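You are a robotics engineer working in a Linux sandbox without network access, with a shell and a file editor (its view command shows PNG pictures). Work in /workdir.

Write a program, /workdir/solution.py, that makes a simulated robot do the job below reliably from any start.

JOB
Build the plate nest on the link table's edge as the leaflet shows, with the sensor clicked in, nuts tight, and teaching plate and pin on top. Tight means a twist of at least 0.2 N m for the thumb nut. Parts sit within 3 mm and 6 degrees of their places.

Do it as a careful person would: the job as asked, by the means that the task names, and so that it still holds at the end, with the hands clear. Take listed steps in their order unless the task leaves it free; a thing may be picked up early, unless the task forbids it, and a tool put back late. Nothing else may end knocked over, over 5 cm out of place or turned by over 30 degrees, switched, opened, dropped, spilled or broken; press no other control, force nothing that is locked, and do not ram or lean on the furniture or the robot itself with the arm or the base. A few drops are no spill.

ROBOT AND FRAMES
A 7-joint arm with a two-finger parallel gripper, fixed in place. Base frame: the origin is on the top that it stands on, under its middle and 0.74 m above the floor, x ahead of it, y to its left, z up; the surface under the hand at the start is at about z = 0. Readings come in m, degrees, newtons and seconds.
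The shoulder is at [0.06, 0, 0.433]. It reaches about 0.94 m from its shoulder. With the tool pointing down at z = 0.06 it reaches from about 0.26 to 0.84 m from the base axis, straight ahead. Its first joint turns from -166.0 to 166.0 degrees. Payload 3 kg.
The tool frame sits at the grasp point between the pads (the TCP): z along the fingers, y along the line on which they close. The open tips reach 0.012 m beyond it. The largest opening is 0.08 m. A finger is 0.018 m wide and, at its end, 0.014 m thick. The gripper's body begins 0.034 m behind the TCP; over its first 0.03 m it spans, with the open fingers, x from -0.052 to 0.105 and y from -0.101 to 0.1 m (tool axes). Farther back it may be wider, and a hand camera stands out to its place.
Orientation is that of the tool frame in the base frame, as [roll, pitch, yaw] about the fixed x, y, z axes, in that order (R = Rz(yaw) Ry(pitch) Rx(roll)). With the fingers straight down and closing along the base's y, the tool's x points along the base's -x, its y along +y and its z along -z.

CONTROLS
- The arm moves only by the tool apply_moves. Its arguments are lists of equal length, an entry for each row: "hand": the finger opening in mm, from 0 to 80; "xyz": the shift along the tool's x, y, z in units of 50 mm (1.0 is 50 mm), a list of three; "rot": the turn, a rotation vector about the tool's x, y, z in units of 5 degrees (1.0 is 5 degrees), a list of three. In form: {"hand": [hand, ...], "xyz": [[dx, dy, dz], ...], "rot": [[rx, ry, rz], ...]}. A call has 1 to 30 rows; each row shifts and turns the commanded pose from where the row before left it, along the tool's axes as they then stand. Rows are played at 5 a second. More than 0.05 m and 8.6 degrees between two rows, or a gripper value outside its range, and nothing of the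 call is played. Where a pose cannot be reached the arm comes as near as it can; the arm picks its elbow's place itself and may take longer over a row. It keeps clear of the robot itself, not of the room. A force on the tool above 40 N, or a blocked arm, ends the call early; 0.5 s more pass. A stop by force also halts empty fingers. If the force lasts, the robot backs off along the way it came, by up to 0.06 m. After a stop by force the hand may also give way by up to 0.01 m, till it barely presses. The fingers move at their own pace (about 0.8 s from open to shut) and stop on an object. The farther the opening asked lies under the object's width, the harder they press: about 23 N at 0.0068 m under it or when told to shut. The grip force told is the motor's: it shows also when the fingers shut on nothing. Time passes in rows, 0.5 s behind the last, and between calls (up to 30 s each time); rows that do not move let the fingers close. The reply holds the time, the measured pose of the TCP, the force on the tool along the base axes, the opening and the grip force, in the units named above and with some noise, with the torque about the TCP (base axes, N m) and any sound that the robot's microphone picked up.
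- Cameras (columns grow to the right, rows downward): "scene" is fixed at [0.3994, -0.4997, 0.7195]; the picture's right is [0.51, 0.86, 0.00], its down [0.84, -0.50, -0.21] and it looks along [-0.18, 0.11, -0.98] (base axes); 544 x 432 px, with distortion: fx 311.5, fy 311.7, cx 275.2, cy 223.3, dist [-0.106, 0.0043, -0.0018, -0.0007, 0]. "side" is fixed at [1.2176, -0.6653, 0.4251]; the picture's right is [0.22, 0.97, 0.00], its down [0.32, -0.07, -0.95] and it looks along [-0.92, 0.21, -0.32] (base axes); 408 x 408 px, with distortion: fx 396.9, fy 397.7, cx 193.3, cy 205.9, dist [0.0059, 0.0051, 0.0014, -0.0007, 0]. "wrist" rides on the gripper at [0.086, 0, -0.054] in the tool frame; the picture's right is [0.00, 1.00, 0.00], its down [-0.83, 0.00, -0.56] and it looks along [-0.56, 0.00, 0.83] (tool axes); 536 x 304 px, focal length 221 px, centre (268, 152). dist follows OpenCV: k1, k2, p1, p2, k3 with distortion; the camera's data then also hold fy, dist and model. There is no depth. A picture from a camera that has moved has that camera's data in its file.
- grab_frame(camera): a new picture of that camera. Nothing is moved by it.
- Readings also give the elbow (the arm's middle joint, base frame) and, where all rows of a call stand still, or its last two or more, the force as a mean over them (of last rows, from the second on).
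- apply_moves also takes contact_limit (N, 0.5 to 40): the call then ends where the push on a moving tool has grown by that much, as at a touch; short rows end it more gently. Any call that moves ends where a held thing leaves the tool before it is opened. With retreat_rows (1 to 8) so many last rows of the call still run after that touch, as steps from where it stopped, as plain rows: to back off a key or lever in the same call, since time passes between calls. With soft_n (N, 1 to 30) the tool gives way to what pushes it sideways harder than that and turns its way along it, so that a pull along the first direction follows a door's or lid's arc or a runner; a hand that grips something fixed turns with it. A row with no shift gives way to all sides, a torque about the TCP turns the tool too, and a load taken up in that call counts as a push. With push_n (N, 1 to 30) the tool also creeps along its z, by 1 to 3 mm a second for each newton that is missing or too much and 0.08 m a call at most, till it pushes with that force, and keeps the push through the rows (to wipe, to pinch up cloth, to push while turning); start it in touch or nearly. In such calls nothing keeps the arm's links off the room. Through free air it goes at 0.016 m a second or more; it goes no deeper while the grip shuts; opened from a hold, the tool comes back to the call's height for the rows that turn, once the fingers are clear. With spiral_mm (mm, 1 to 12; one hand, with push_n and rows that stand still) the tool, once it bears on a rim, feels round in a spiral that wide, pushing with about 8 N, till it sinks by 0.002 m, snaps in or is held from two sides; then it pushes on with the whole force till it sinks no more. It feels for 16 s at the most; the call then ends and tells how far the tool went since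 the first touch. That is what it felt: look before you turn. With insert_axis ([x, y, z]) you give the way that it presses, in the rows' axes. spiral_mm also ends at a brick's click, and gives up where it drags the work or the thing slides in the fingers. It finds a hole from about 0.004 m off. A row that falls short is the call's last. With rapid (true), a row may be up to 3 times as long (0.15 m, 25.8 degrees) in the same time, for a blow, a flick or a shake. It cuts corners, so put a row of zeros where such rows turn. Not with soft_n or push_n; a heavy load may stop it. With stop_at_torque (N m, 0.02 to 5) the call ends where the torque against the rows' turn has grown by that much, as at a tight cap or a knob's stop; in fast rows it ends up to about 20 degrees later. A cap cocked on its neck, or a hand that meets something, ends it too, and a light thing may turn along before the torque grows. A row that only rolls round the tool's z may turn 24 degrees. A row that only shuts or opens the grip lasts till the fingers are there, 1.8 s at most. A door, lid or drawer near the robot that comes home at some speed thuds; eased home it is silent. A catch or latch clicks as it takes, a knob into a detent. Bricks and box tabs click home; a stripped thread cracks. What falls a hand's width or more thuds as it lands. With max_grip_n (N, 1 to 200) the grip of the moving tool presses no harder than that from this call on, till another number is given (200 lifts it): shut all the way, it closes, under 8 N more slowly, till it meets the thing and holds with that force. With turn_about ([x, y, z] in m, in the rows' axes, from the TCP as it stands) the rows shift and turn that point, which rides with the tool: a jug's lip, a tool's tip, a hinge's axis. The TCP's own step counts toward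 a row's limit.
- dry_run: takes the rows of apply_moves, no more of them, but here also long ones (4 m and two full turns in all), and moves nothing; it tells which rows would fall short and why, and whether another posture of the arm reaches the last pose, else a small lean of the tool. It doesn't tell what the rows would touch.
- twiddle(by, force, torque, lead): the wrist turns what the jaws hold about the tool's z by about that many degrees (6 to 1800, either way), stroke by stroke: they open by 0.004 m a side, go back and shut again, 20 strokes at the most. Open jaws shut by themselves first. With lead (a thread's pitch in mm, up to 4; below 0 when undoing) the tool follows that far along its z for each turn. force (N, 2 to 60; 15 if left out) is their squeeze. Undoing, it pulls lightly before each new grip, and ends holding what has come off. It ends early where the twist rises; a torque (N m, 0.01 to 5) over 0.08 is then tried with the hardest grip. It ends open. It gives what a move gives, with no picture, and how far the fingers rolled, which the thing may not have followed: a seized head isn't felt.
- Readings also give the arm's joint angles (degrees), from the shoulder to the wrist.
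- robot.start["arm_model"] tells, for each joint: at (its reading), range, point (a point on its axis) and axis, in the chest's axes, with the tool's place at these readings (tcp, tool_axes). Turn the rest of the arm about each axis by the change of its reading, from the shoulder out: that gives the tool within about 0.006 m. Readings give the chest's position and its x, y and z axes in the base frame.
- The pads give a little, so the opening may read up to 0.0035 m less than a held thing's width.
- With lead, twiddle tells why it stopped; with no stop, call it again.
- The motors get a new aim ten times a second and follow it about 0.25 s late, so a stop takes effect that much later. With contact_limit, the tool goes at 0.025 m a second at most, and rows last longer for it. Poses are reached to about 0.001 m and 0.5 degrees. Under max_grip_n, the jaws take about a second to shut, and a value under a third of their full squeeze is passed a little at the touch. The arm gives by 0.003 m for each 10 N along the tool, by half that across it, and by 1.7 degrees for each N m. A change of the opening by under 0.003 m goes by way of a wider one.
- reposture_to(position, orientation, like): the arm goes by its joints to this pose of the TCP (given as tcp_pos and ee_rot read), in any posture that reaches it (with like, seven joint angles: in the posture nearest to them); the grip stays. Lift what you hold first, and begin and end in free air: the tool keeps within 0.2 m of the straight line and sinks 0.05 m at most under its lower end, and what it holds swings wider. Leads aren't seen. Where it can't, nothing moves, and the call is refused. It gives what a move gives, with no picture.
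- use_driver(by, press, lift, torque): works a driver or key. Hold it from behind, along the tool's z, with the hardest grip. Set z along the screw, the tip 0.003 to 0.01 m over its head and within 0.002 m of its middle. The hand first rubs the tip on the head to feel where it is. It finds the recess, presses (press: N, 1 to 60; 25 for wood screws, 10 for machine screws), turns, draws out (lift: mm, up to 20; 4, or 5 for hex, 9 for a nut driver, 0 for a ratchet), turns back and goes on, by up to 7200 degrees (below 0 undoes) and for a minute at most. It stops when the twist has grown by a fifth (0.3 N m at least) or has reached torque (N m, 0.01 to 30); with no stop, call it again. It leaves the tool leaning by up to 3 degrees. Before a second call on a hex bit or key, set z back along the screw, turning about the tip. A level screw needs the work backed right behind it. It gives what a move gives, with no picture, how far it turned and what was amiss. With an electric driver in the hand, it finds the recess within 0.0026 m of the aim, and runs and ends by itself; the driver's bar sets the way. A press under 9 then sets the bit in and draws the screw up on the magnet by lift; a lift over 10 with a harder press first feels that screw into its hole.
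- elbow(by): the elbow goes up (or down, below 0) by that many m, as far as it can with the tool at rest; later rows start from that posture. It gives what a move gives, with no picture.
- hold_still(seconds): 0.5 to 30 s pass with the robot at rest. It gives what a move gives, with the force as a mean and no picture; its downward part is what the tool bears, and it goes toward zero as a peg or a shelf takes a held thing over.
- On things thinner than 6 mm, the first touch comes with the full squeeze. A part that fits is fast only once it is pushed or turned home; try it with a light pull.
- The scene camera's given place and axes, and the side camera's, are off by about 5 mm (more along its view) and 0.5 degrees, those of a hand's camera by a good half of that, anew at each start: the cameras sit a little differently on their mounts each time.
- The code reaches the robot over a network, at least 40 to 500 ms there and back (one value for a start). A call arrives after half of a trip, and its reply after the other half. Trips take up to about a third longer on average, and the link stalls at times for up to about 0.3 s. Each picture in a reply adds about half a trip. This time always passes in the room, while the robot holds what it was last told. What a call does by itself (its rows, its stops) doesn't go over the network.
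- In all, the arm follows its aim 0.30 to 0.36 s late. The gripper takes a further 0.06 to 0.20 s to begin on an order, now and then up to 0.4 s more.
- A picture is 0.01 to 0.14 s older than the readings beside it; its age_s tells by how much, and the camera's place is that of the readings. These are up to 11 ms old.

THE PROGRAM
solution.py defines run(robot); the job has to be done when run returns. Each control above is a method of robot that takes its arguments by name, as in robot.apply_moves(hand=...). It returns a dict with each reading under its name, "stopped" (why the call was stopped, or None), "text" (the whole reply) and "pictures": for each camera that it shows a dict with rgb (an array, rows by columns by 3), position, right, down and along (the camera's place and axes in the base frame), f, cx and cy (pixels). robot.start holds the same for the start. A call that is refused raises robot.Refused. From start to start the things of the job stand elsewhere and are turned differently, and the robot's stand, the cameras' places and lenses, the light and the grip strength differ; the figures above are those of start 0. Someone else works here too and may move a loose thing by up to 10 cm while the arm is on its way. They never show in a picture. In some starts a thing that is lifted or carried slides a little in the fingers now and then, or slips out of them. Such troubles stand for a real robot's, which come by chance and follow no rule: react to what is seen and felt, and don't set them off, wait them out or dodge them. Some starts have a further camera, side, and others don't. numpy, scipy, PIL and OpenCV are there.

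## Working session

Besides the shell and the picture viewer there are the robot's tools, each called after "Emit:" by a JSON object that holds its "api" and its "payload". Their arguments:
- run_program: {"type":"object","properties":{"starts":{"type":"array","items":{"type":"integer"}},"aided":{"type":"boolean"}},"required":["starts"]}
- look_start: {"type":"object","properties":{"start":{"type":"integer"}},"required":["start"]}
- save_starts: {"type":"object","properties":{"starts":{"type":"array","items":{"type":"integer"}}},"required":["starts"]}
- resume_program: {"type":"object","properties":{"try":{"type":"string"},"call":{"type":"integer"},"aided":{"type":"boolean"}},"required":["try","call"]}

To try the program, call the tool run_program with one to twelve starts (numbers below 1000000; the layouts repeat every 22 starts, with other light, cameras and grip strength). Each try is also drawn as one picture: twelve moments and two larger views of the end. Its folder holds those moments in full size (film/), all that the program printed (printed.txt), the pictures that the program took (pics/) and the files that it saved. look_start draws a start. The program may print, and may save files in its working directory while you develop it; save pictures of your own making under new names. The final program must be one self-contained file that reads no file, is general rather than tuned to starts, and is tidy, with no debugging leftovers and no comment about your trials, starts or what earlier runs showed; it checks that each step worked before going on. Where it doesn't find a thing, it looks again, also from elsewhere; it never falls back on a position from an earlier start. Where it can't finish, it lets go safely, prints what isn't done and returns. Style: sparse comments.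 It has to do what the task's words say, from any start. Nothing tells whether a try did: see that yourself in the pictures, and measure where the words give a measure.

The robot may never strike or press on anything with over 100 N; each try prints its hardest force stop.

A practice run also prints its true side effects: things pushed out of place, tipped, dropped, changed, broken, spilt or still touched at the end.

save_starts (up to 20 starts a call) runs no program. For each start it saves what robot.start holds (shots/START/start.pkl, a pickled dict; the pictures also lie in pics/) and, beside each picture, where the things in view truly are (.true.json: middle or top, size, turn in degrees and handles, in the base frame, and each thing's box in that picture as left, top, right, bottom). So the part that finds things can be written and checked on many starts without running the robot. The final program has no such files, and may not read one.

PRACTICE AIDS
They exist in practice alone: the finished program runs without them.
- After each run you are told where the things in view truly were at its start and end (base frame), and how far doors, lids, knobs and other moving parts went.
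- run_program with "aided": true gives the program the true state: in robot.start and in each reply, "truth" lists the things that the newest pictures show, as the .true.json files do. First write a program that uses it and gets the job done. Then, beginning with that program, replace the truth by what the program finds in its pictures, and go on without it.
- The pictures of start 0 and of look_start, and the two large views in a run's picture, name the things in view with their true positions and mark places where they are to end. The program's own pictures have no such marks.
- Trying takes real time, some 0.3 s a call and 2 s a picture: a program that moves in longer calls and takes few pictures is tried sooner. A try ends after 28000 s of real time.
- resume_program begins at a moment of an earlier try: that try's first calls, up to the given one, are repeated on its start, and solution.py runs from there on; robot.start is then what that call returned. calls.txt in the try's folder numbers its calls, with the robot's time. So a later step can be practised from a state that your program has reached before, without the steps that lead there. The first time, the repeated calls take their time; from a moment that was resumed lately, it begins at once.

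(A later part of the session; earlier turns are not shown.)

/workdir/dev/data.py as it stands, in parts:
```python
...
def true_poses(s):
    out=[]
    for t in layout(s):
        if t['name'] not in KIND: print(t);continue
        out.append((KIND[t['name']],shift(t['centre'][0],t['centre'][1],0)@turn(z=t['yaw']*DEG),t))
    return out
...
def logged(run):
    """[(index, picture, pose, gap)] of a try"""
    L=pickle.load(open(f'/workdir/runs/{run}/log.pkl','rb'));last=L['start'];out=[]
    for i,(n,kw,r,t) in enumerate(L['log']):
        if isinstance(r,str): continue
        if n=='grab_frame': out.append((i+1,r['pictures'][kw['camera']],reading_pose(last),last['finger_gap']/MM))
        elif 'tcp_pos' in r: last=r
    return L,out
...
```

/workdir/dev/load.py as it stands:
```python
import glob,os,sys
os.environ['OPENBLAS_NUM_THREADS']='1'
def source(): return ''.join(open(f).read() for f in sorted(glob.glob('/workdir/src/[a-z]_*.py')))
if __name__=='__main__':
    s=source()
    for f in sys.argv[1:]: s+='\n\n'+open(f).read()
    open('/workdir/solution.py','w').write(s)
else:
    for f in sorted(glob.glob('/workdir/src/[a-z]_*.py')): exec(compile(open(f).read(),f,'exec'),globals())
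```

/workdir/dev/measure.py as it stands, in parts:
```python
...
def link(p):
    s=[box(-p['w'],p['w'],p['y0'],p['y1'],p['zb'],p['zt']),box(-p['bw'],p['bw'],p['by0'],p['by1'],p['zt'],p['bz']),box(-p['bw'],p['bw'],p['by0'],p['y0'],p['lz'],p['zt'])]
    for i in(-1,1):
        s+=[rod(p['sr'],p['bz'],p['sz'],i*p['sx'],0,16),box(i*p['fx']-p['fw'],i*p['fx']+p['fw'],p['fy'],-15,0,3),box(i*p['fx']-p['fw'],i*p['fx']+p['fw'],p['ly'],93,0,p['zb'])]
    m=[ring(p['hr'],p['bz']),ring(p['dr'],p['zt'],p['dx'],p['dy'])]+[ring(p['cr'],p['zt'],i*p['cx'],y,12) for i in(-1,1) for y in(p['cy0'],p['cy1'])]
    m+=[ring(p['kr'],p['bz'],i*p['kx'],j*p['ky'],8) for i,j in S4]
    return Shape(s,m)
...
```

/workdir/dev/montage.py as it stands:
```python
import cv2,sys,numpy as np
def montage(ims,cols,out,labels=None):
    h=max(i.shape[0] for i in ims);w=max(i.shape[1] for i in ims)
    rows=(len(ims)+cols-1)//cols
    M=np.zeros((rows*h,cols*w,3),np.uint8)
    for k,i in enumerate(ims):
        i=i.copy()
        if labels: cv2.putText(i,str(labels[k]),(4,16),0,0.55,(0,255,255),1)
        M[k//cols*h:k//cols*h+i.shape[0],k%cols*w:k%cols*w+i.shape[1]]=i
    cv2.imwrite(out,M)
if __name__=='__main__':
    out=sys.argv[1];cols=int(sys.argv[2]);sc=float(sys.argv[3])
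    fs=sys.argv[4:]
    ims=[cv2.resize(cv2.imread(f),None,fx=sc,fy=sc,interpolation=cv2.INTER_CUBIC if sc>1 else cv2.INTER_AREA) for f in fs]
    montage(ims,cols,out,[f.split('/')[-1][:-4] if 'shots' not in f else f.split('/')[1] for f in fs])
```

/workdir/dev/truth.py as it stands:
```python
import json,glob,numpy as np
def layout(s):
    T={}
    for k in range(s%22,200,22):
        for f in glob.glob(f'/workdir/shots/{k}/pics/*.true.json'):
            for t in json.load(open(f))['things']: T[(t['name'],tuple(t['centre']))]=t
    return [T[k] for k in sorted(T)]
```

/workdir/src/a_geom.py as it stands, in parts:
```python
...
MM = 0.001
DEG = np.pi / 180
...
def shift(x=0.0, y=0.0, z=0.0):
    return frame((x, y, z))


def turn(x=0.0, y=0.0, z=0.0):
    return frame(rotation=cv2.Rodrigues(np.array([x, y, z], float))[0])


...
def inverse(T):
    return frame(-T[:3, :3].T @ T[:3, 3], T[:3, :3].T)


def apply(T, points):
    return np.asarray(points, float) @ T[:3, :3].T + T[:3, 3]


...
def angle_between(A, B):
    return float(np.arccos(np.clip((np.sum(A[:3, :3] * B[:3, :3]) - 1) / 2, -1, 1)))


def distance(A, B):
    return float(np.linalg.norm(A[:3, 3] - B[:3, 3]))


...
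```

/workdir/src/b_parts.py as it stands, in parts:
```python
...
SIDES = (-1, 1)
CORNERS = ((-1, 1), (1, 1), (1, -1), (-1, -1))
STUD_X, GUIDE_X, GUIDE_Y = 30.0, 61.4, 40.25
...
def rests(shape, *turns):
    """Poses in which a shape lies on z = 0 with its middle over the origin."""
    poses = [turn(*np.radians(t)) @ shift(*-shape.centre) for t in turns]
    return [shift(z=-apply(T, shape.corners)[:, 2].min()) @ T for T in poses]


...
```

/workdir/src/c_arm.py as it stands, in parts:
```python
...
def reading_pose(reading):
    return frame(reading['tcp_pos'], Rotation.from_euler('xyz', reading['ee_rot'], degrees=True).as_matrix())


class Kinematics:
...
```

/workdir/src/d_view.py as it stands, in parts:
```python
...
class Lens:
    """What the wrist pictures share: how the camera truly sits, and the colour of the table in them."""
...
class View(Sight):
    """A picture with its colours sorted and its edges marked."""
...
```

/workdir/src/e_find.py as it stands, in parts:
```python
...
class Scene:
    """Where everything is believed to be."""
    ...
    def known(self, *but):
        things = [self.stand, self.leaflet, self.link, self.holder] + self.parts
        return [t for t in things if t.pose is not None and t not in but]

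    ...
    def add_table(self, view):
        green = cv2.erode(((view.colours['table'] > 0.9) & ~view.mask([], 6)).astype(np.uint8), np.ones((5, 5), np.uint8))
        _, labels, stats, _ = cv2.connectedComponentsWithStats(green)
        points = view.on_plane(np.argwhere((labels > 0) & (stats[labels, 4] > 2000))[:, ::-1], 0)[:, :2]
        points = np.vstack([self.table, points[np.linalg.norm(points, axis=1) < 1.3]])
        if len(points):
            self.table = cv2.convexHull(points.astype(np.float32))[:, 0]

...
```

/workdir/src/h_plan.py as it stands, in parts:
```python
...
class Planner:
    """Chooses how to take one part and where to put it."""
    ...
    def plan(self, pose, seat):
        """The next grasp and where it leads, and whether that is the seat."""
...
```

Emit:
{"api": "run_program", "payload": {"starts": [1,2,3,4,5,6,8,10,11,12,13,14]}}

```text
start 1: the program ran to its end; ended at 70 s after 22 calls; force stops 0; side effects: none; picture: runs/011_start1/film.png
truly, at the start (base frame, m): height spacer middle [0.282, 0.271, 0.009], turned -174.0 degrees; nest deck middle [-0.033, 0.312, 0.005], turned 68.0 degrees; corner guide middle [0.397, 0.655, 0.022], turned 12.0 degrees; corner guide middle [0.39, 0.328, 0.022], turned -81.0 degrees; corner guide middle [0.584, 0.481, 0.022], turned 112.0 degrees; corner guide middle [0.313, 0.368, 0.022], turned -81.0 degrees; teaching plate middle [0.301, 0.602, 0.015], turned 131.0 degrees; teaching pin middle [0.376, 0.372, 0.025], turned -12.0 degrees; plate sensor middle [0.607, 0.647, 0.018], turned -118.0 degrees; thumb nut middle [0.438, 0.356, 0.009], turned 9.0 degrees; thumb nut middle [0.662, 0.521, 0.009], turned -5.0 degrees; leaflet middle [-0.001, 0.626, 0.133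], turned 43.0 degrees
truly, at the end (base frame, m): height spacer middle [0.282, 0.271, 0.009], turned -174.0 degrees; nest deck middle [-0.033, 0.312, 0.005], turned 68.0 degrees; corner guide middle [0.397, 0.655, 0.022], turned 12.0 degrees; corner guide middle [0.39, 0.328, 0.022], turned -81.0 degrees; corner guide middle [0.584, 0.481, 0.022], turned 112.0 degrees; corner guide middle [0.313, 0.368, 0.022], turned -81.0 degrees; teaching plate middle [0.301, 0.602, 0.015], turned 131.0 degrees; teaching pin middle [0.376, 0.372, 0.025], turned -12.0 degrees; plate sensor middle [0.607, 0.647, 0.018], turned -118.0 degrees; thumb nut middle [0.438, 0.356, 0.009], turned 9.0 degrees; thumb nut middle [0.662, 0.521, 0.009], turned -5.0 degrees; leaflet middle [-0.001, 0.626, 0.133], turned 43.0 degrees; parts holder middle [0.516, 0.544, 0.01], turned 45.0 degrees
cpu 40 real 215 calls 22

start 2: the program ran to its end; ended at 71 s after 20 calls; force stops 0; side effects: none; picture: runs/011_start2/film.png
truly, at the start (base frame, m): height spacer middle [0.838, -0.138, 0.009], turned -143.0 degrees; nest deck middle [0.768, -0.329, 0.005], turned 157.0 degrees; corner guide middle [0.729, 0.067, 0.022], turned 158.0 degrees; corner guide middle [0.477, -0.181, 0.022], turned 99.0 degrees; corner guide middle [0.653, 0.059, 0.022], turned 11.0 degrees; corner guide middle [0.422, 0.312, 0.022], turned -15.0 degrees; teaching plate middle [0.382, 0.036, 0.015], turned 149.0 degrees; teaching pin middle [0.759, -0.096, 0.025], turned 168.0 degrees; plate sensor middle [0.263, 0.291, 0.018], turned 162.0 degrees; thumb nut middle [0.73, -0.048, 0.009], turned 21.0 degrees; thumb nut middle [0.661, -0.063, 0.009], turned 109.0 degrees; leaflet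 middle [0.432, -0.374, 0.133], turned 142.0 degrees
truly, at the end (base frame, m): height spacer middle [0.838, -0.138, 0.009], turned -143.0 degrees; nest deck middle [0.768, -0.329, 0.005], turned 157.0 degrees; corner guide middle [0.729, 0.067, 0.022], turned 158.0 degrees; corner guide middle [0.477, -0.181, 0.022], turned 99.0 degrees; corner guide middle [0.653, 0.059, 0.022], turned 11.0 degrees; corner guide middle [0.422, 0.312, 0.022], turned -15.0 degrees; teaching plate middle [0.382, 0.036, 0.015], turned 149.0 degrees; teaching pin middle [0.759, -0.096, 0.025], turned 168.0 degrees; plate sensor middle [0.263, 0.291, 0.018], turned 162.0 degrees; thumb nut middle [0.73, -0.048, 0.009], turned 21.0 degrees; thumb nut middle [0.661, -0.063, 0.009], turned 109.0 degrees; parts holder middle [0.445, 0.163, 0.01], turned 135.0 degrees
cpu 44 real 231 calls 20

start 3: the program ran to its end; ended at 92 s after 27 calls; force stops 0; side effects: none; picture: runs/011_start3/film.png
truly, at the start (base frame, m): height spacer middle [0.401, 0.275, 0.009], turned -47.0 degrees; nest deck middle [0.289, 0.089, 0.005], turned -157.0 degrees; corner guide middle [0.374, 0.463, 0.022], turned -50.0 degrees; corner guide middle [0.444, 0.505, 0.022], turned -13.0 degrees; corner guide middle [0.263, 0.758, 0.022], turned -93.0 degrees; corner guide middle [0.502, 0.722, 0.022], turned 167.0 degrees; teaching plate middle [0.171, 0.63, 0.015], turned 30.0 degrees; teaching pin middle [0.483, 0.651, 0.025], turned 73.0 degrees; plate sensor middle [0.318, 0.594, 0.018], turned 77.0 degrees; thumb nut middle [0.428, 0.588, 0.009], turned 100.0 degrees; thumb nut middle [0.436, 0.378, 0.009], turned 10.0 degrees
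truly, at the end (base frame, m): height spacer middle [0.401, 0.275, 0.009], turned -47.0 degrees; nest deck middle [0.289, 0.089, 0.005], turned -157.0 degrees; corner guide middle [0.374, 0.463, 0.022], turned -50.0 degrees; corner guide middle [0.444, 0.505, 0.022], turned -13.0 degrees; corner guide middle [0.263, 0.758, 0.022], turned -93.0 degrees; corner guide middle [0.502, 0.722, 0.022], turned 167.0 degrees; teaching plate middle [0.171, 0.63, 0.015], turned 30.0 degrees; teaching pin middle [0.483, 0.651, 0.025], turned 73.0 degrees; plate sensor middle [0.318, 0.594, 0.018], turned 77.0 degrees; thumb nut middle [0.428, 0.588, 0.009], turned 100.0 degrees; thumb nut middle [0.436, 0.378, 0.009], turned 10.0 degrees; parts holder middle [0.38, 0.75, 0.01], turned 90.0 degrees
cpu 53 real 242 calls 27

start 4: the program ran to its end; ended at 62 s after 19 calls; force stops 0; side effects: none; picture: runs/011_start4/film.png
truly, at the start (base frame, m): height spacer middle [0.316, -0.474, 0.009], turned 48.0 degrees; nest deck middle [0.235, -0.754, 0.005], turned 31.0 degrees; corner guide middle [0.092, -0.537, 0.022], turned -71.0 degrees; corner guide middle [0.226, -0.133, 0.022], turned 99.0 degrees; corner guide middle [0.444, -0.532, 0.022], turned -100.0 degrees; corner guide middle [0.31, -0.377, 0.022], turned -173.0 degrees; teaching plate middle [0.16, -0.287, 0.015], turned -115.0 degrees; teaching pin middle [0.135, -0.531, 0.025], turned -1.0 degrees; plate sensor middle [0.436, -0.168, 0.018], turned -89.0 degrees; thumb nut middle [0.429, -0.335, 0.009], turned 89.0 degrees; thumb nut middle [0.408, -0.457, 0.009], turned -26.0 degrees; leaflet middle [-0.049, -0.487, 0.133], turned 87.0 degrees
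truly, at the end (base frame, m): height spacer middle [0.316, -0.474, 0.009], turned 48.0 degrees; nest deck middle [0.235, -0.754, 0.005], turned 31.0 degrees; corner guide middle [0.092, -0.537, 0.022], turned -71.0 degrees; corner guide middle [0.226, -0.133, 0.022], turned 99.0 degrees; corner guide middle [0.444, -0.532, 0.022], turned -100.0 degrees; corner guide middle [0.31, -0.377, 0.022], turned -173.0 degrees; teaching plate middle [0.16, -0.287, 0.015], turned -115.0 degrees; teaching pin middle [0.135, -0.531, 0.025], turned -1.0 degrees; plate sensor middle [0.436, -0.168, 0.018], turned -89.0 degrees; thumb nut middle [0.429, -0.335, 0.009], turned 89.0 degrees; thumb nut middle [0.408, -0.457, 0.009], turned -26.0 degrees; leaflet middle [-0.049, -0.487, 0.133], turned 87.0 degrees; parts holder middle [0.33, -0.2, 0.01], turned 90.0 degrees
cpu 40 real 212 calls 19

start 5: the program ran to its end; ended at 66 s after 20 calls; force stops 0; side effects: none; picture: runs/011_start5/film.png
truly, at the start (base frame, m): height spacer middle [0.679, -0.086, 0.009], turned 58.0 degrees; nest deck middle [0.808, -0.267, 0.005], turned -64.0 degrees; corner guide middle [0.57, 0.083, 0.022], turned 120.0 degrees; corner guide middle [0.537, 0.044, 0.022], turned 121.0 degrees; corner guide middle [0.383, 0.356, 0.022], turned 157.0 degrees; corner guide middle [0.583, 0.195, 0.022], turned 116.0 degrees; teaching plate middle [0.296, -0.002, 0.015], turned 133.0 degrees; teaching pin middle [0.44, 0.05, 0.025], turned 156.0 degrees; plate sensor middle [0.438, -0.044, 0.018], turned -172.0 degrees; thumb nut middle [0.623, -0.026, 0.009], turned -144.0 degrees; thumb nut middle [0.492, 0.259, 0.009], turned 58.0 degrees; leaflet middle [0.34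, -0.311, 0.133], turned 130.0 degrees
truly, at the end (base frame, m): height spacer middle [0.679, -0.086, 0.009], turned 58.0 degrees; nest deck middle [0.808, -0.267, 0.005], turned -64.0 degrees; corner guide middle [0.57, 0.083, 0.022], turned 120.0 degrees; corner guide middle [0.537, 0.044, 0.022], turned 121.0 degrees; corner guide middle [0.383, 0.356, 0.022], turned 157.0 degrees; corner guide middle [0.583, 0.195, 0.022], turned 116.0 degrees; teaching plate middle [0.296, -0.002, 0.015], turned 133.0 degrees; teaching pin middle [0.44, 0.05, 0.025], turned 156.0 degrees; plate sensor middle [0.438, -0.044, 0.018], turned -172.0 degrees; thumb nut middle [0.623, -0.026, 0.009], turned -144.0 degrees; thumb nut middle [0.492, 0.259, 0.009], turned 58.0 degrees; parts holder middle [0.445, 0.163, 0.01], turned 135.0 degrees; leaflet middle [0.34, -0.311, 0.133], turned 130.0 degrees
cpu 42 real 228 calls 20

start 6: the program ran to its end; ended at 78 s after 25 calls; force stops 0; side effects: none; picture: runs/011_start6/film.png
truly, at the start (base frame, m): height spacer middle [0.729, 0.489, 0.009], turned -101.0 degrees; nest deck middle [0.76, 0.339, 0.005], turned -173.0 degrees; corner guide middle [0.018, 0.375, 0.022], turned 170.0 degrees; corner guide middle [0.457, 0.208, 0.022], turned 123.0 degrees; corner guide middle [0.398, 0.524, 0.022], turned 115.0 degrees; corner guide middle [0.33, 0.355, 0.022], turned -40.0 degrees; teaching plate middle [0.507, 0.474, 0.015], turned -163.0 degrees; teaching pin middle [0.223, 0.561, 0.025], turned 29.0 degrees; plate sensor middle [0.288, 0.368, 0.018], turned 76.0 degrees; thumb nut middle [0.632, 0.481, 0.009], turned 73.0 degrees; thumb nut middle [0.264, 0.287, 0.009], turned -47.0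 degrees; parts holder middle [0.193, 0.505, 0.01], turned 180.0 degrees
truly, at the end (base frame, m): height spacer middle [0.729, 0.489, 0.009], turned -101.0 degrees; nest deck middle [0.76, 0.339, 0.005], turned -173.0 degrees; corner guide middle [0.018, 0.375, 0.022], turned 170.0 degrees; corner guide middle [0.457, 0.208, 0.022], turned 123.0 degrees; corner guide middle [0.398, 0.524, 0.022], turned 115.0 degrees; corner guide middle [0.33, 0.355, 0.022], turned -40.0 degrees; teaching plate middle [0.507, 0.474, 0.015], turned -163.0 degrees; teaching pin middle [0.223, 0.561, 0.025], turned 29.0 degrees; plate sensor middle [0.288, 0.368, 0.018], turned 76.0 degrees; thumb nut middle [0.632, 0.481, 0.009], turned 73.0 degrees; thumb nut middle [0.264, 0.287, 0.009], turned -47.0 degrees; parts holder middle [0.193, 0.505, 0.01], turned 180.0 degrees
cpu 39 real 219 calls 25

start 8: the program ran to its end; ended at 106 s after 48 calls; force stops 0; side effects: none; picture: runs/011_start8/film.png
truly, at the start (base frame, m): height spacer middle [0.77, -0.073, 0.009], turned 64.0 degrees; nest deck middle [0.693, -0.442, 0.005], turned 75.0 degrees; corner guide middle [0.58, 0.154, 0.022], turned -85.0 degrees; corner guide middle [0.496, 0.252, 0.022], turned -74.0 degrees; corner guide middle [0.605, 0.081, 0.022], turned -6.0 degrees; corner guide middle [0.655, 0.133, 0.022], turned 5.0 degrees; teaching plate middle [0.339, 0.021, 0.015], turned 176.0 degrees; teaching pin middle [0.408, 0.345, 0.025], turned 167.0 degrees; plate sensor middle [0.613, -0.01, 0.018], turned 48.0 degrees; thumb nut middle [0.67, -0.043, 0.009], turned -11.0 degrees; thumb nut middle [0.516, 0.085, 0.009], turned 78.0 degrees; leaflet middle [0.358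, -0.309, 0.133], turned 145.0 degrees
truly, at the end (base frame, m): height spacer middle [0.77, -0.073, 0.009], turned 64.0 degrees; nest deck middle [0.693, -0.442, 0.005], turned 75.0 degrees; corner guide middle [0.58, 0.154, 0.022], turned -85.0 degrees; corner guide middle [0.496, 0.252, 0.022], turned -74.0 degrees; corner guide middle [0.605, 0.081, 0.022], turned -6.0 degrees; corner guide middle [0.655, 0.133, 0.022], turned 5.0 degrees; teaching plate middle [0.339, 0.021, 0.015], turned 176.0 degrees; teaching pin middle [0.408, 0.345, 0.025], turned 167.0 degrees; plate sensor middle [0.613, -0.01, 0.018], turned 48.0 degrees; thumb nut middle [0.67, -0.043, 0.009], turned -11.0 degrees; thumb nut middle [0.516, 0.085, 0.009], turned 78.0 degrees; leaflet middle [0.358, -0.309, 0.133], turned 145.0 degrees; parts holder middle [0.41, 0.198, 0.01], turned 135.0 degrees
cpu 52 real 235 calls 48

start 10: the program ran to its end; ended at 43 s after 18 calls; force stops 0; side effects: none; picture: runs/011_start10/film.png
truly, at the start (base frame, m): height spacer middle [0.451, 0.044, 0.009], turned 8.0 degrees; nest deck middle [0.268, 0.019, 0.005], turned -143.0 degrees; corner guide middle [0.582, 0.267, 0.022], turned -172.0 degrees; corner guide middle [0.565, 0.357, 0.022], turned 0.0 degrees; corner guide middle [0.677, 0.22, 0.022], turned -146.0 degrees; corner guide middle [0.602, 0.102, 0.022], turned 142.0 degrees; teaching plate middle [0.541, 0.486, 0.015], turned 130.0 degrees; teaching pin middle [0.568, 0.162, 0.025], turned -42.0 degrees; plate sensor middle [0.642, 0.501, 0.018], turned 27.0 degrees; thumb nut middle [0.522, 0.227, 0.009], turned -131.0 degrees; thumb nut middle [0.818, 0.318, 0.009], turned 23.0 degrees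; leaflet middle [0.326, 0.546, 0.133], turned 41.0 degrees
truly, at the end (base frame, m): height spacer middle [0.451, 0.044, 0.009], turned 8.0 degrees; nest deck middle [0.268, 0.019, 0.005], turned -143.0 degrees; corner guide middle [0.582, 0.267, 0.022], turned -172.0 degrees; corner guide middle [0.565, 0.357, 0.022], turned 0.0 degrees; corner guide middle [0.677, 0.22, 0.022], turned -146.0 degrees; corner guide middle [0.602, 0.102, 0.022], turned 142.0 degrees; teaching plate middle [0.541, 0.486, 0.015], turned 130.0 degrees; teaching pin middle [0.568, 0.162, 0.025], turned -42.0 degrees; plate sensor middle [0.642, 0.501, 0.018], turned 27.0 degrees; thumb nut middle [0.522, 0.227, 0.009], turned -131.0 degrees; thumb nut middle [0.818, 0.318, 0.009], turned 23.0 degrees; leaflet middle [0.326, 0.546, 0.133], turned 41.0 degrees; parts holder middle [0.728, 0.403, 0.01], turned 45.0 degrees
cpu 39 real 207 calls 18

start 11: the program ran to its end; ended at 53 s after 18 calls; force stops 0; side effects: none; picture: runs/011_start11/film.png
truly, at the start (base frame, m): height spacer middle [0.508, -0.684, 0.009], turned 88.0 degrees; nest deck middle [0.357, -0.667, 0.005], turned -133.0 degrees; corner guide middle [0.491, -0.371, 0.022], turned -21.0 degrees; corner guide middle [0.522, -0.179, 0.022], turned -14.0 degrees; corner guide middle [0.405, -0.361, 0.022], turned -84.0 degrees; corner guide middle [0.32, -0.228, 0.022], turned -117.0 degrees; teaching plate middle [0.387, 0.104, 0.015], turned -176.0 degrees; teaching pin middle [0.225, -0.031, 0.025], turned 169.0 degrees; plate sensor middle [0.258, -0.071, 0.018], turned 172.0 degrees; thumb nut middle [0.163, -0.202, 0.009], turned -100.0 degrees; thumb nut middle [0.548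, -0.489, 0.009], turned -148.0 degrees; parts holder middle [0.43, -0.1, 0.01], turned 90.0 degrees
truly, at the end (base frame, m): height spacer middle [0.508, -0.684, 0.009], turned 88.0 degrees; nest deck middle [0.357, -0.667, 0.005], turned -133.0 degrees; corner guide middle [0.491, -0.371, 0.022], turned -21.0 degrees; corner guide middle [0.522, -0.179, 0.022], turned -14.0 degrees; corner guide middle [0.405, -0.361, 0.022], turned -84.0 degrees; corner guide middle [0.32, -0.228, 0.022], turned -117.0 degrees; teaching plate middle [0.387, 0.104, 0.015], turned -176.0 degrees; teaching pin middle [0.225, -0.031, 0.025], turned 169.0 degrees; plate sensor middle [0.258, -0.071, 0.018], turned 172.0 degrees; thumb nut middle [0.163, -0.202, 0.009], turned -100.0 degrees; thumb nut middle [0.548, -0.489, 0.009], turned -148.0 degrees; parts holder middle [0.43, -0.1, 0.01], turned 90.0 degrees; leaflet middle [0.096, -0.475, 0.133], turned 79.0 degrees
cpu 36 real 185 calls 18

start 12: the program ran to its end; ended at 56 s after 20 calls; force stops 0; side effects: none; picture: runs/011_start12/film.png
truly, at the start (base frame, m): height spacer middle [0.705, -0.063, 0.009], turned -151.0 degrees; nest deck middle [0.743, -0.276, 0.005], turned -70.0 degrees; corner guide middle [0.457, 0.041, 0.022], turned -72.0 degrees; corner guide middle [0.216, 0.145, 0.022], turned 99.0 degrees; corner guide middle [0.658, -0.007, 0.022], turned -143.0 degrees; corner guide middle [0.615, -0.041, 0.022], turned 161.0 degrees; teaching plate middle [0.315, 0.086, 0.015], turned 135.0 degrees; teaching pin middle [0.569, 0.107, 0.025], turned -120.0 degrees; plate sensor middle [0.422, 0.063, 0.018], turned -143.0 degrees; thumb nut middle [0.255, 0.188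, 0.009], turned -89.0 degrees; thumb nut middle [0.631, 0.124, 0.009], turned 81.0 degrees; parts holder middle [0.41, 0.198, 0.01], turned 135.0 degrees; leaflet middle [0.359, -0.34, 0.133], turned 139.0 degrees
truly, at the end (base frame, m): height spacer middle [0.705, -0.063, 0.009], turned -151.0 degrees; nest deck middle [0.743, -0.276, 0.005], turned -70.0 degrees; corner guide middle [0.457, 0.041, 0.022], turned -72.0 degrees; corner guide middle [0.216, 0.145, 0.022], turned 99.0 degrees; corner guide middle [0.658, -0.007, 0.022], turned -143.0 degrees; corner guide middle [0.615, -0.041, 0.022], turned 161.0 degrees; teaching plate middle [0.315, 0.086, 0.015], turned 135.0 degrees; teaching pin middle [0.569, 0.107, 0.025], turned -120.0 degrees; plate sensor middle [0.422, 0.063, 0.018], turned -143.0 degrees; thumb nut middle [0.255, 0.188, 0.009], turned -89.0 degrees; thumb nut middle [0.631, 0.124, 0.009], turned 81.0 degrees; parts holder middle [0.41, 0.198, 0.01], turned 135.0 degrees; leaflet middle [0.359, -0.34, 0.133], turned 139.0 degrees
cpu 35 real 201 calls 20

start 13: the program ran to its end; ended at 53 s after 18 calls; force stops 0; side effects: none; picture: runs/011_start13/film.png
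truly, at the start (base frame, m): height spacer middle [0.446, -0.501, 0.009], turned 44.0 degrees; nest deck middle [0.29, -0.559, 0.005], turned 65.0 degrees; corner guide middle [0.443, 0.085, 0.022], turned -7.0 degrees; corner guide middle [0.419, -0.186, 0.022], turned -121.0 degrees; corner guide middle [0.468, -0.057, 0.022], turned 112.0 degrees; corner guide middle [0.335, -0.191, 0.022], turned 79.0 degrees; teaching plate middle [0.222, -0.1, 0.015], turned -36.0 degrees; teaching pin middle [0.372, -0.315, 0.025], turned -110.0 degrees; plate sensor middle [0.383, 0.128, 0.018], turned 136.0 degrees; thumb nut middle [0.395, -0.271, 0.009], turned -12.0 degrees; thumb nut middle [0.452, -0.419, 0.009], turned -36.0 degrees; leaflet middle [0.095, -0.473, 0.133], turned 89.0 degrees
truly, at the end (base frame, m): height spacer middle [0.446, -0.501, 0.009], turned 44.0 degrees; nest deck middle [0.29, -0.559, 0.005], turned 65.0 degrees; corner guide middle [0.443, 0.085, 0.022], turned -7.0 degrees; corner guide middle [0.419, -0.186, 0.022], turned -121.0 degrees; corner guide middle [0.468, -0.057, 0.022], turned 112.0 degrees; corner guide middle [0.335, -0.191, 0.022], turned 79.0 degrees; teaching plate middle [0.222, -0.1, 0.015], turned -36.0 degrees; teaching pin middle [0.372, -0.315, 0.025], turned -110.0 degrees; plate sensor middle [0.383, 0.128, 0.018], turned 136.0 degrees; thumb nut middle [0.395, -0.271, 0.009], turned -12.0 degrees; thumb nut middle [0.452, -0.419, 0.009], turned -36.0 degrees; parts holder middle [0.38, -0.05, 0.01], turned 90.0 degrees
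cpu 38 real 202 calls 18

start 14: the program ran to its end; ended at 187 s after 49 calls; force stops 0; side effects: none; picture: runs/011_start14/film.png
truly, at the start (base frame, m): height spacer middle [0.741, 0.345, 0.009], turned 175.0 degrees; nest deck middle [0.851, 0.18, 0.005], turned -86.0 degrees; corner guide middle [0.465, 0.451, 0.022], turned -163.0 degrees; corner guide middle [0.267, 0.265, 0.022], turned 102.0 degrees; corner guide middle [0.394, 0.422, 0.022], turned -28.0 degrees; corner guide middle [0.415, 0.238, 0.011], turned -70.0 degrees; teaching plate middle [0.295, 0.167, 0.015], turned -178.0 degrees; teaching pin middle [0.406, 0.172, 0.025], turned -50.0 degrees; plate sensor middle [0.122, 0.443, 0.018], turned 141.0 degrees; thumb nut middle [0.172, 0.476, 0.009], turned 54.0 degrees; thumb nut middle [0.493, 0.343, 0.009], turned -164.0 degrees; leaflet middle [0.554, -0.008, 0.133], turned -178.0 degrees; parts holder middle [0.25, 0.38, 0.01], turned 180.0 degrees
truly, at the end (base frame, m): height spacer middle [0.741, 0.345, 0.009], turned 175.0 degrees; nest deck middle [0.851, 0.18, 0.005], turned -86.0 degrees; corner guide middle [0.465, 0.451, 0.022], turned -163.0 degrees; corner guide middle [0.267, 0.265, 0.022], turned 102.0 degrees; corner guide middle [0.394, 0.422, 0.022], turned -28.0 degrees; corner guide middle [0.415, 0.238, 0.011], turned -70.0 degrees; teaching plate middle [0.295, 0.167, 0.015], turned -178.0 degrees; teaching pin middle [0.406, 0.172, 0.025], turned -50.0 degrees; plate sensor middle [0.122, 0.443, 0.018], turned 141.0 degrees; thumb nut middle [0.172, 0.476, 0.009], turned 54.0 degrees; thumb nut middle [0.493, 0.343, 0.009], turned -164.0 degrees; leaflet middle [0.554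, -0.008, 0.133], turned -178.0 degrees; parts holder middle [0.25, 0.38, 0.01], turned 180.0 degrees
cpu 103 real 365 calls 49
```

Emit:
{"api": "run_program", "payload": {"starts": [15,16,18,19,20,21]}}

```text
start 15: the program ran to its end; ended at 44 s after 17 calls; force stops 0; side effects: none; picture: runs/012_start15/film.png
truly, at the start (base frame, m): height spacer middle [0.723, -0.038, 0.009], turned 34.0 degrees; nest deck middle [0.748, -0.268, 0.005], turned -67.0 degrees; corner guide middle [0.587, -0.049, 0.022], turned -136.0 degrees; corner guide middle [0.483, 0.016, 0.022], turned 162.0 degrees; corner guide middle [0.643, -0.137, 0.022], turned 174.0 degrees; corner guide middle [0.283, 0.116, 0.022], turned 76.0 degrees; teaching plate middle [0.397, -0.049, 0.015], turned -126.0 degrees; teaching pin middle [0.41, -0.24, 0.025], turned 4.0 degrees; plate sensor middle [0.504, 0.212, 0.018], turned 162.0 degrees; thumb nut middle [0.357, -0.159, 0.009], turned 33.0 degrees; thumb nut middle [0.311, 0.279, 0.009], turned 22.0 degrees; leaflet middle [0.384, -0.422, 0.133], turned 136.0 degrees
truly, at the end (base frame, m): height spacer middle [0.723, -0.038, 0.009], turned 34.0 degrees; nest deck middle [0.748, -0.268, 0.005], turned -67.0 degrees; corner guide middle [0.587, -0.049, 0.022], turned -136.0 degrees; corner guide middle [0.483, 0.016, 0.022], turned 162.0 degrees; corner guide middle [0.643, -0.137, 0.022], turned 174.0 degrees; corner guide middle [0.283, 0.116, 0.022], turned 76.0 degrees; teaching plate middle [0.397, -0.049, 0.015], turned -126.0 degrees; teaching pin middle [0.41, -0.24, 0.025], turned 4.0 degrees; plate sensor middle [0.504, 0.212, 0.018], turned 162.0 degrees; thumb nut middle [0.357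, -0.159, 0.009], turned 33.0 degrees; thumb nut middle [0.311, 0.279, 0.009], turned 22.0 degrees; parts holder middle [0.41, 0.127, 0.01], turned 135.0 degrees
cpu 31 real 85 calls 17

start 16: the program ran to its end; ended at 54 s after 20 calls; force stops 0; side effects: none; picture: runs/012_start16/film.png
truly, at the start (base frame, m): height spacer middle [0.432, -0.505, 0.009], turned 73.0 degrees; nest deck middle [0.298, -0.711, 0.005], turned 0.0 degrees; corner guide middle [0.424, -0.38, 0.022], turned -178.0 degrees; corner guide middle [0.467, -0.183, 0.022], turned -139.0 degrees; corner guide middle [0.505, -0.125, 0.022], turned -138.0 degrees; corner guide middle [0.492, -0.286, 0.022], turned 139.0 degrees; teaching plate middle [0.254, -0.135, 0.015], turned 93.0 degrees; teaching pin middle [0.38, -0.294, 0.025], turned -116.0 degrees; plate sensor middle [0.244, -0.231, 0.018], turned -155.0 degrees; thumb nut middle [0.35, -0.488, 0.009], turned -10.0 degrees; thumb nut middle [0.49, -0.009, 0.009], turned -75.0 degrees; parts holder middle [0.38, -0.15, 0.01], turned 90.0 degrees; leaflet middle [0.061, -0.444, 0.133], turned 86.0 degrees
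truly, at the end (base frame, m): height spacer middle [0.432, -0.505, 0.009], turned 73.0 degrees; nest deck middle [0.298, -0.711, 0.005], turned 0.0 degrees; corner guide middle [0.424, -0.38, 0.022], turned -178.0 degrees; corner guide middle [0.467, -0.183, 0.022], turned -139.0 degrees; corner guide middle [0.505, -0.125, 0.022], turned -138.0 degrees; corner guide middle [0.492, -0.286, 0.022], turned 139.0 degrees; teaching plate middle [0.254, -0.135, 0.015], turned 93.0 degrees; teaching pin middle [0.38, -0.294, 0.025], turned -116.0 degrees; plate sensor middle [0.244, -0.231, 0.018], turned -155.0 degrees; thumb nut middle [0.35, -0.488, 0.009], turned -10.0 degrees; thumb nut middle [0.49, -0.009, 0.009], turned -75.0 degrees; parts holder middle [0.38, -0.15, 0.01], turned 90.0 degrees; leaflet middle [0.061, -0.444, 0.133], turned 86.0 degrees
cpu 36 real 109 calls 20

start 18: the program ran to its end; ended at 51 s after 19 calls; force stops 0; side effects: none; picture: runs/012_start18/film.png
truly, at the start (base frame, m): height spacer middle [0.758, -0.245, 0.009], turned -175.0 degrees; nest deck middle [0.725, -0.483, 0.005], turned 80.0 degrees; corner guide middle [0.645, -0.113, 0.022], turned -122.0 degrees; corner guide middle [0.466, 0.185, 0.022], turned -141.0 degrees; corner guide middle [0.635, -0.026, 0.022], turned -21.0 degrees; corner guide middle [0.308, 0.222, 0.022], turned 48.0 degrees; teaching plate middle [0.265, -0.12, 0.015], turned 55.0 degrees; teaching pin middle [0.517, 0.035, 0.025], turned 119.0 degrees; plate sensor middle [0.322, 0.035, 0.018], turned 141.0 degrees; thumb nut middle [0.379, -0.133, 0.009], turned 30.0 degrees; thumb nut middle [0.549, -0.07, 0.009], turned 46.0 degrees; parts holder middle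 [0.375, 0.092, 0.01], turned 135.0 degrees
truly, at the end (base frame, m): height spacer middle [0.758, -0.245, 0.009], turned -175.0 degrees; nest deck middle [0.725, -0.483, 0.005], turned 80.0 degrees; corner guide middle [0.645, -0.113, 0.022], turned -122.0 degrees; corner guide middle [0.466, 0.185, 0.022], turned -141.0 degrees; corner guide middle [0.635, -0.026, 0.022], turned -21.0 degrees; corner guide middle [0.308, 0.222, 0.022], turned 48.0 degrees; teaching plate middle [0.265, -0.12, 0.015], turned 55.0 degrees; teaching pin middle [0.517, 0.035, 0.025], turned 119.0 degrees; plate sensor middle [0.322, 0.035, 0.018], turned 141.0 degrees; thumb nut middle [0.379, -0.133, 0.009], turned 30.0 degrees; thumb nut middle [0.549, -0.07, 0.009], turned 46.0 degrees; leaflet middle [0.335, -0.459, 0.133], turned 137.0 degrees; parts holder middle [0.375, 0.092, 0.01], turned 135.0 degrees
cpu 42 real 110 calls 19

start 19: the program ran to its end; ended at 54 s after 20 calls; force stops 0; side effects: none; picture: runs/012_start19/film.png
truly, at the start (base frame, m): height spacer middle [0.502, -0.606, 0.009], turned 55.0 degrees; nest deck middle [0.253, -0.627, 0.005], turned 27.0 degrees; corner guide middle [0.339, -0.212, 0.022], turned 170.0 degrees; corner guide middle [0.226, -0.21, 0.022], turned -107.0 degrees; corner guide middle [0.421, -0.591, 0.022], turned 156.0 degrees; corner guide middle [0.46, -0.339, 0.022], turned -75.0 degrees; teaching plate middle [0.266, -0.105, 0.015], turned 88.0 degrees; teaching pin middle [0.475, -0.27, 0.025], turned 19.0 degrees; plate sensor middle [0.328, -0.263, 0.018], turned 93.0 degrees; thumb nut middle [0.465, -0.494, 0.009], turned -45.0 degrees; thumb nut middle [0.53, -0.186, 0.009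], turned 178.0 degrees; leaflet middle [0.013, -0.457, 0.133], turned 94.0 degrees
truly, at the end (base frame, m): height spacer middle [0.502, -0.606, 0.009], turned 55.0 degrees; nest deck middle [0.253, -0.627, 0.005], turned 27.0 degrees; corner guide middle [0.339, -0.212, 0.022], turned 170.0 degrees; corner guide middle [0.226, -0.21, 0.022], turned -107.0 degrees; corner guide middle [0.421, -0.591, 0.022], turned 156.0 degrees; corner guide middle [0.46, -0.339, 0.022], turned -75.0 degrees; teaching plate middle [0.266, -0.105, 0.015], turned 88.0 degrees; teaching pin middle [0.475, -0.27, 0.025], turned 19.0 degrees; plate sensor middle [0.328, -0.263, 0.018], turned 93.0 degrees; thumb nut middle [0.465, -0.494, 0.009], turned -45.0 degrees; thumb nut middle [0.53, -0.186, 0.009], turned 178.0 degrees; parts holder middle [0.43, -0.1, 0.01], turned 90.0 degrees; leaflet middle [0.013, -0.457, 0.133], turned 94.0 degrees
cpu 37 real 116 calls 20

start 20: the program ran to its end; ended at 53 s after 22 calls; force stops 0; side effects: none; picture: runs/012_start20/film.png
truly, at the start (base frame, m): height spacer middle [0.306, 0.08, 0.009], turned 66.0 degrees; nest deck middle [0.173, 0.24, 0.005], turned -38.0 degrees; corner guide middle [0.766, 0.392, 0.022], turned 99.0 degrees; corner guide middle [0.688, 0.329, 0.022], turned 166.0 degrees; corner guide middle [0.357, 0.459, 0.022], turned -13.0 degrees; corner guide middle [0.632, 0.296, 0.022], turned -91.0 degrees; teaching plate middle [0.511, 0.584, 0.015], turned -137.0 degrees; teaching pin middle [0.43, 0.127, 0.025], turned 165.0 degrees; plate sensor middle [0.493, 0.323, 0.018], turned -96.0 degrees; thumb nut middle [0.574, 0.283, 0.009], turned -7.0 degrees; thumb nut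 middle [0.396, 0.197, 0.009], turned 152.0 degrees
truly, at the end (base frame, m): height spacer middle [0.306, 0.08, 0.009], turned 66.0 degrees; nest deck middle [0.173, 0.24, 0.005], turned -38.0 degrees; corner guide middle [0.766, 0.392, 0.022], turned 99.0 degrees; corner guide middle [0.688, 0.329, 0.022], turned 166.0 degrees; corner guide middle [0.357, 0.459, 0.022], turned -13.0 degrees; corner guide middle [0.632, 0.296, 0.022], turned -91.0 degrees; teaching plate middle [0.511, 0.584, 0.015], turned -137.0 degrees; teaching pin middle [0.43, 0.127, 0.025], turned 165.0 degrees; plate sensor middle [0.493, 0.323, 0.018], turned -96.0 degrees; thumb nut middle [0.574, 0.283, 0.009], turned -7.0 degrees; thumb nut middle [0.396, 0.197, 0.009], turned 152.0 degrees; leaflet middle [0.171, 0.564, 0.133], turned 42.0 degrees; parts holder middle [0.658, 0.474, 0.01], turned 45.0 degrees
cpu 39 real 109 calls 22

start 21: the program ran to its end; ended at 64 s after 21 calls; force stops 0; side effects: none; picture: runs/012_start21/film.png
truly, at the start (base frame, m): height spacer middle [0.658, 0.442, 0.009], turned -67.0 degrees; nest deck middle [0.811, 0.239, 0.005], turned -163.0 degrees; corner guide middle [0.56, 0.351, 0.022], turned 163.0 degrees; corner guide middle [0.24, 0.289, 0.022], turned 100.0 degrees; corner guide middle [0.534, 0.443, 0.022], turned -154.0 degrees; corner guide middle [0.311, 0.509, 0.022], turned -40.0 degrees; teaching plate middle [0.43, 0.458, 0.015], turned -72.0 degrees; teaching pin middle [0.088, 0.394, 0.025], turned -169.0 degrees; plate sensor middle [0.215, 0.485, 0.018], turned -113.0 degrees; thumb nut middle [0.304, 0.289, 0.009], turned -71.0 degrees; thumb nut middle [0.054, 0.343, 0.009],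 turned 23.0 degrees; parts holder middle [0.25, 0.38, 0.01], turned 180.0 degrees
truly, at the end (base frame, m): height spacer middle [0.658, 0.442, 0.009], turned -67.0 degrees; nest deck middle [0.811, 0.239, 0.005], turned -163.0 degrees; corner guide middle [0.56, 0.351, 0.022], turned 163.0 degrees; corner guide middle [0.24, 0.289, 0.022], turned 100.0 degrees; corner guide middle [0.534, 0.443, 0.022], turned -154.0 degrees; corner guide middle [0.311, 0.509, 0.022], turned -40.0 degrees; teaching plate middle [0.43, 0.458, 0.015], turned -72.0 degrees; teaching pin middle [0.088, 0.394, 0.025], turned -169.0 degrees; plate sensor middle [0.215, 0.485, 0.018], turned -113.0 degrees; thumb nut middle [0.304, 0.289, 0.009], turned -71.0 degrees; thumb nut middle [0.054, 0.343, 0.009], turned 23.0 degrees; parts holder middle [0.25, 0.38, 0.01], turned 180.0 degrees
cpu 33 real 109 calls 21
```

```bash
cd /workdir; cat > dev/t5.py <<'EOF'
import sys;sys.path.insert(0,'dev')
from data import *
import os
for d in sorted(glob.glob('runs/01[12]_start*'),key=lambda d:int(d.split('start')[1])):
    s=int(d.split('start')[1]);po=pickle.load(open(d+'/poses.pkl','rb'));TP=true_poses(s);out=[]
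    for n,T in po.items():
        k=n.split()[-1]
        c=[(np.linalg.norm((T-P)[:2,3])/MM,angle_between(T,P)/DEG) for kk,P,t in TP if kk==k]
        if not c: continue
        e,a=min(c);fold={'guide':1,'spacer':2,'deck':2,'plate':2,'holder':1,'leaflet':1}.get(k,0)
        a=0 if not fold else min(a,abs(a-360/fold))
        if e>2.5 or a>4: out.append(f'{n} {e:.1f}mm {a:.0f}d')
    print(s,open(d+'/notes.txt').read().split('\n')[-2],out)
EOF
python3 dev/t5.py
```

```text
1 [22] missing [] ['sensor 3.1mm 0d', 'second nut 2.5mm 0d']
2 [20] missing [] ['leaflet 6.2mm 1d', 'sensor 2.6mm 0d', 'plate 2.9mm 0d']
3 [27] missing [] ['leaflet 2.8mm 0d']
4 [19] missing [] ['leaflet 9.2mm 1d']
5 [20] missing [] ['leaflet 5.9mm 0d']
6 [25] missing [] ['third black guide 2.9mm 1d']
8 [48] missing [] ['leaflet 5.4mm 0d']
10 [18] missing [] ['leaflet 2.8mm 0d']
11 [18] missing [] ['leaflet 3.2mm 1d', 'spacer 4.7mm 0d', 'deck 3.0mm 0d', 'plate 7.3mm 3d']
12 [20] missing [] ['leaflet 6.8mm 0d']
13 [18] missing [] ['leaflet 3.6mm 0d', 'sensor 2.7mm 0d']
14 [49] missing [third black guide] ['leaflet 3.8mm 0d']
15 [17] missing [] []
16 [20] missing [] ['leaflet 3.7mm 0d']
18 [19] missing [] ['sensor 3.2mm 0d', 'deck 2.6mm 2d', 'third black guide 4.1mm 2d']
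19 [20] missing [] ['leaflet 3.8mm 0d']
20 [22] missing [] []
21 [21] missing [] ['second nut 3.6mm 0d']
```

```bash
cd /workdir; cat > dev/scenes.py <<'EOF'
import sys,time;sys.path.insert(0,'dev')
from data import *
def scene_of(s):
    d=sorted(glob.glob(f'/workdir/runs/01[012]_start{s}'))[-1];po=pickle.load(open(d+'/poses.pkl','rb'))
    L,P=logged(d.split('/')[-1]);st=L['start'];sc=Scene()
    f=f'/tmp/table{s}.npy'
    if os.path.exists(f): sc.table=np.load(f)
    else:
        lens=Lens();sc.add_table(View(st['pictures']['scene'],Lens(),reading_pose(st),80,True))
        for i,p,t,g in P: sc.add_table(View(p,lens,t,g))
        np.save(f,sc.table)
    for t in [sc.link,sc.leaflet,sc.holder]+sc.parts: t.pose=po.get(t.name)
    TP=[]
    for k,T,t in true_poses(s):
        if not any(k==kk and distance(T,TT)<.01 for kk,TT,_ in TP): TP.append((k,T,t))
    for p in sorted(sc.parts,key=lambda p:p.pose is None):
        c=[x for x in TP if x[0]==p.kind]
        if not c: continue
        x=min(c,key=lambda x:distance(x[1],p.pose) if p.pose is not None else 0);TP=[y for y in TP if y is not x];p.pose=x[1]
        if x[2]['tilt']: print('lying',x[2]);p.pose=shift(*x[2]['centre'][:2],0)@turn(z=x[2]['yaw']*DEG)@p.rests[1]
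    return sc,Kinematics(st)
def seats(sc):
    L=sc.link.pose;S={}
    g=iter(zip(CORNERS,(90,0,-90,180)));n=iter(SIDES)
    for p in sc.parts:
        if p.kind=='guide': (i,j),a=next(g);T=shift(i*GUIDE_X*MM,j*GUIDE_Y*MM,67.8*MM)@turn(z=a*DEG)
        elif p.kind=='nut': T=shift(next(n)*30*MM,0,79.8*MM)
        else: T=shift(z={'sensor':43.8,'spacer':51.8,'deck':69.8,'plate':100.2,'pin':111.9}[p.kind]*MM)
        S[p]=L@T
    return S
EOF
cat > dev/t4.py <<'EOF'
from scenes import *
for s in map(int,sys.argv[1:]):
    sc,K=scene_of(s);S=seats(sc);out=[];t0=time.time()
    for p in sc.parts:
        if p.pose is None: out.append(p.name+' ?');continue
        t1=time.time();r=Planner(sc,K,p).plan(p.pose,S[p])
        if r is None: out.append(f'{p.kind.upper()} NONE({time.time()-t1:.0f}s)')
        elif r[3]>3.5 or not r[2]: out.append(f'{p.kind} {"" if r[2] else "via "}{r[3]:.1f} {r[0].family[1:]} x{np.linalg.norm(r[0].exit)/MM:.0f}({time.time()-t1:.0f}s)')
        p.pose=S[p]
    print(s,f'{time.time()-t0:.0f}s','; '.join(out),flush=True)
EOF
(timeout 550 python3 dev/t4.py 0 1 2 3 4 5 6 7 8 9 10 > /tmp/a.txt 2>&1 &  timeout 550 python3 dev/t4.py 11 12 13 14 15 16 17 18 19 20 21 > /tmp/b.txt 2>&1; wait); cat /tmp/a.txt /tmp/b.txt
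```

```text
0 24s DECK NONE(8s); NUT NONE(10s)
1 75s sensor 5.6 (30, 0) x0(4s); spacer 4.0 (0, -30) x0(1s); nut via 0.9 (-10, 0) x0(5s); GUIDE NONE(57s)
2 18s nut via 4.1 (30, 3) x0(12s)
3 15s guide via 9.4 (44, -11) x6(9s); guide 5.6 (-30, 11) x0(1s)
4 27s SPACER NONE(17s); guide 3.6 (20, -4) x0(2s)
5 20s nut via 3.2 (30, 0) x0(8s)
6 33s spacer 4.7 (-20, 30) x0(1s)
7 22s DECK NONE(8s); pin via 8.8 (44, -6) x12(6s)
8 11s nut via 1.6 (20, 0) x0(7s)
9 23s SPACER NONE(11s); deck 4.8 (10, -20) x32(1s)
10 29s NUT NONE(14s); nut via 1.6 (-20, 0) x0(4s); guide 3.8 (10, -11) x0(4s)
11 33s NUT NONE(13s); guide 5.7 (20, -11) x6(3s)
12 57s nut via 0.9 (-10, 0) x0(6s); guide 4.4 (30, 0) x0(2s); GUIDE NONE(41s)
13 29s nut via 2.6 (20, 0) x0(8s); pin 4.2 (30, 0) x0(6s)
lying {'name': 'corner guide', 'centre': [0.415, 0.238, 0.011], 'size': [0.022, 0.022, 0.043], 'yaw': -70.0, 'tilt': 90, 'foot_top_z': [0.0, 0.022], 'box': [153, 208, 167, 224]}
14 58s DECK NONE(10s); nut via 7.3 (37, -3) x48(7s); GUIDE NONE(37s)
15 26s guide via 6.2 (37, -11) x20(17s)
16 18s nut via 7.0 (37, -6) x12(9s)
17 18s guide 6.6 (20, -8) x0(2s); plate 6.8 (30, 0) x48(10s)
18 26s DECK NONE(6s); nut via 1.7 (20, 0) x0(7s); nut 4.5 (0, 0) x0(3s)
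19 9s 
20 13s DECK NONE(0s); nut via 1.1 (10, 0) x0(7s); guide 5.9 (20, -8) x0(2s)
21 48s GUIDE NONE(43s)
```

```bash
cd /workdir; cat > dev/topdown.py <<'EOF'
from scenes import *
from montage import montage
COL={'red':(0,0,230),'orange':(0,140,255),'yellow':(0,220,230),'blue':(230,90,0),'white':(225,225,225),'black':(50,50,50),'steel':(160,160,160)}
def topdown(sc,c,half=.2,n=400,extra=()):
    im=np.full((n,n,3),(120,150,120),'u1');k=n/2/half
    px=lambda p:np.c_[n/2+k*(p[:,0]-c[0]),n/2-k*(p[:,1]-c[1])].round().astype('i4')
    S=[(apply(t.pose,s.reshape(-1,3)),COL[t.colour]) for t in sc.known() for s in t.bulk.solids]
    for p,col in sorted(S,key=lambda a:a[0][:,2].min()):
        h=cv2.convexHull(px(p))
        if p[:,2].min()>.025 and np.ptp(p[:,:2],axis=0).max()>.1: cv2.polylines(im,[h],True,(255,0,255),1)
        else: cv2.fillConvexPoly(im,h,col);cv2.polylines(im,[h],True,(0,0,0),1)
    cv2.polylines(im,[px(sc.table)],True,(0,255,0),1)
    for r in (.2,.26,.77,.84): cv2.circle(im,tuple(px(np.array([[.06,0]]))[0].tolist()),int(r*k),(255,255,0),1)
    for sh,T in extra:
        for s in sh.solids: cv2.polylines(im,[cv2.convexHull(px(apply(T,s.reshape(-1,3))))],True,(0,255,255),1)
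    return im
if __name__=='__main__':
    ims=[];lab=[]
    for a in sys.argv[1:]:
        s,kind=a.split(':');sc,K=scene_of(int(s));S=seats(sc)
        p=[p for p in sc.parts if p.name.replace(' ','').startswith(kind)][0]
        for q in sc.parts:
            if q is p: break
            q.pose=S[q]
        ims.append(topdown(sc,p.centre));lab.append(a)
    montage(ims,4,'view/top.png',lab)
EOF
sed -i 's/out.append(f.{p.kind.upper()} NONE/out.append(f'"'"'{p.name.upper()} NONE/' dev/t4.py
python3 - <<'EOF'
import sys;sys.path.insert(0,'/workdir/dev')
from scenes import *
for s in (1,12,21,0,10,11):
    sc,K=scene_of(s)
    print(s,[(p.name[:7],apply(inverse(sc.link.pose),p.centre)[:2].round(3).tolist()) for p in sc.parts if p.kind==('guide' if s in (1,12,21) else 'nut')])
EOF
```

```text
1 [('red gui', [0.058, -0.144]), ('first b', [0.032, -0.061]), ('second ', [0.304, -0.171]), ('third b', [0.293, 0.084])]
12 [('red gui', [0.4, 0.095]), ('first b', [-0.014, -0.056]), ('second ', [0.156, -0.002]), ('third b', [-0.02, -0.11])]
21 [('red gui', [0.31, 0.011]), ('first b', [-0.01, -0.051]), ('second ', [0.016, -0.143]), ('third b', [0.239, -0.209])]
0 [('first n', [0.066, -0.043]), ('second ', [-0.097, -0.137])]
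10 [('first n', [0.029, -0.058]), ('second ', [0.303, -0.203])]
11 [('first n', [-0.091, -0.199]), ('second ', [0.199, 0.185])]
```

```bash
cd /workdir; python3 dev/topdown.py 0:deck 0:firstnut 1:firstblack 4:spacer 7:deck 9:spacer 10:firstnut 11:firstnut 14:deck 14:thirdblack 18:deck 20:deck
```

```text
lying {'name': 'corner guide', 'centre': [0.415, 0.238, 0.011], 'size': [0.022, 0.022, 0.043], 'yaw': -70.0, 'tilt': 90, 'foot_top_z': [0.0, 0.022], 'box': [153, 208, 167, 224]}
lying {'name': 'corner guide', 'centre': [0.415, 0.238, 0.011], 'size': [0.022, 0.022, 0.043], 'yaw': -70.0, 'tilt': 90, 'foot_top_z': [0.0, 0.022], 'box': [153, 208, 167, 224]}
```

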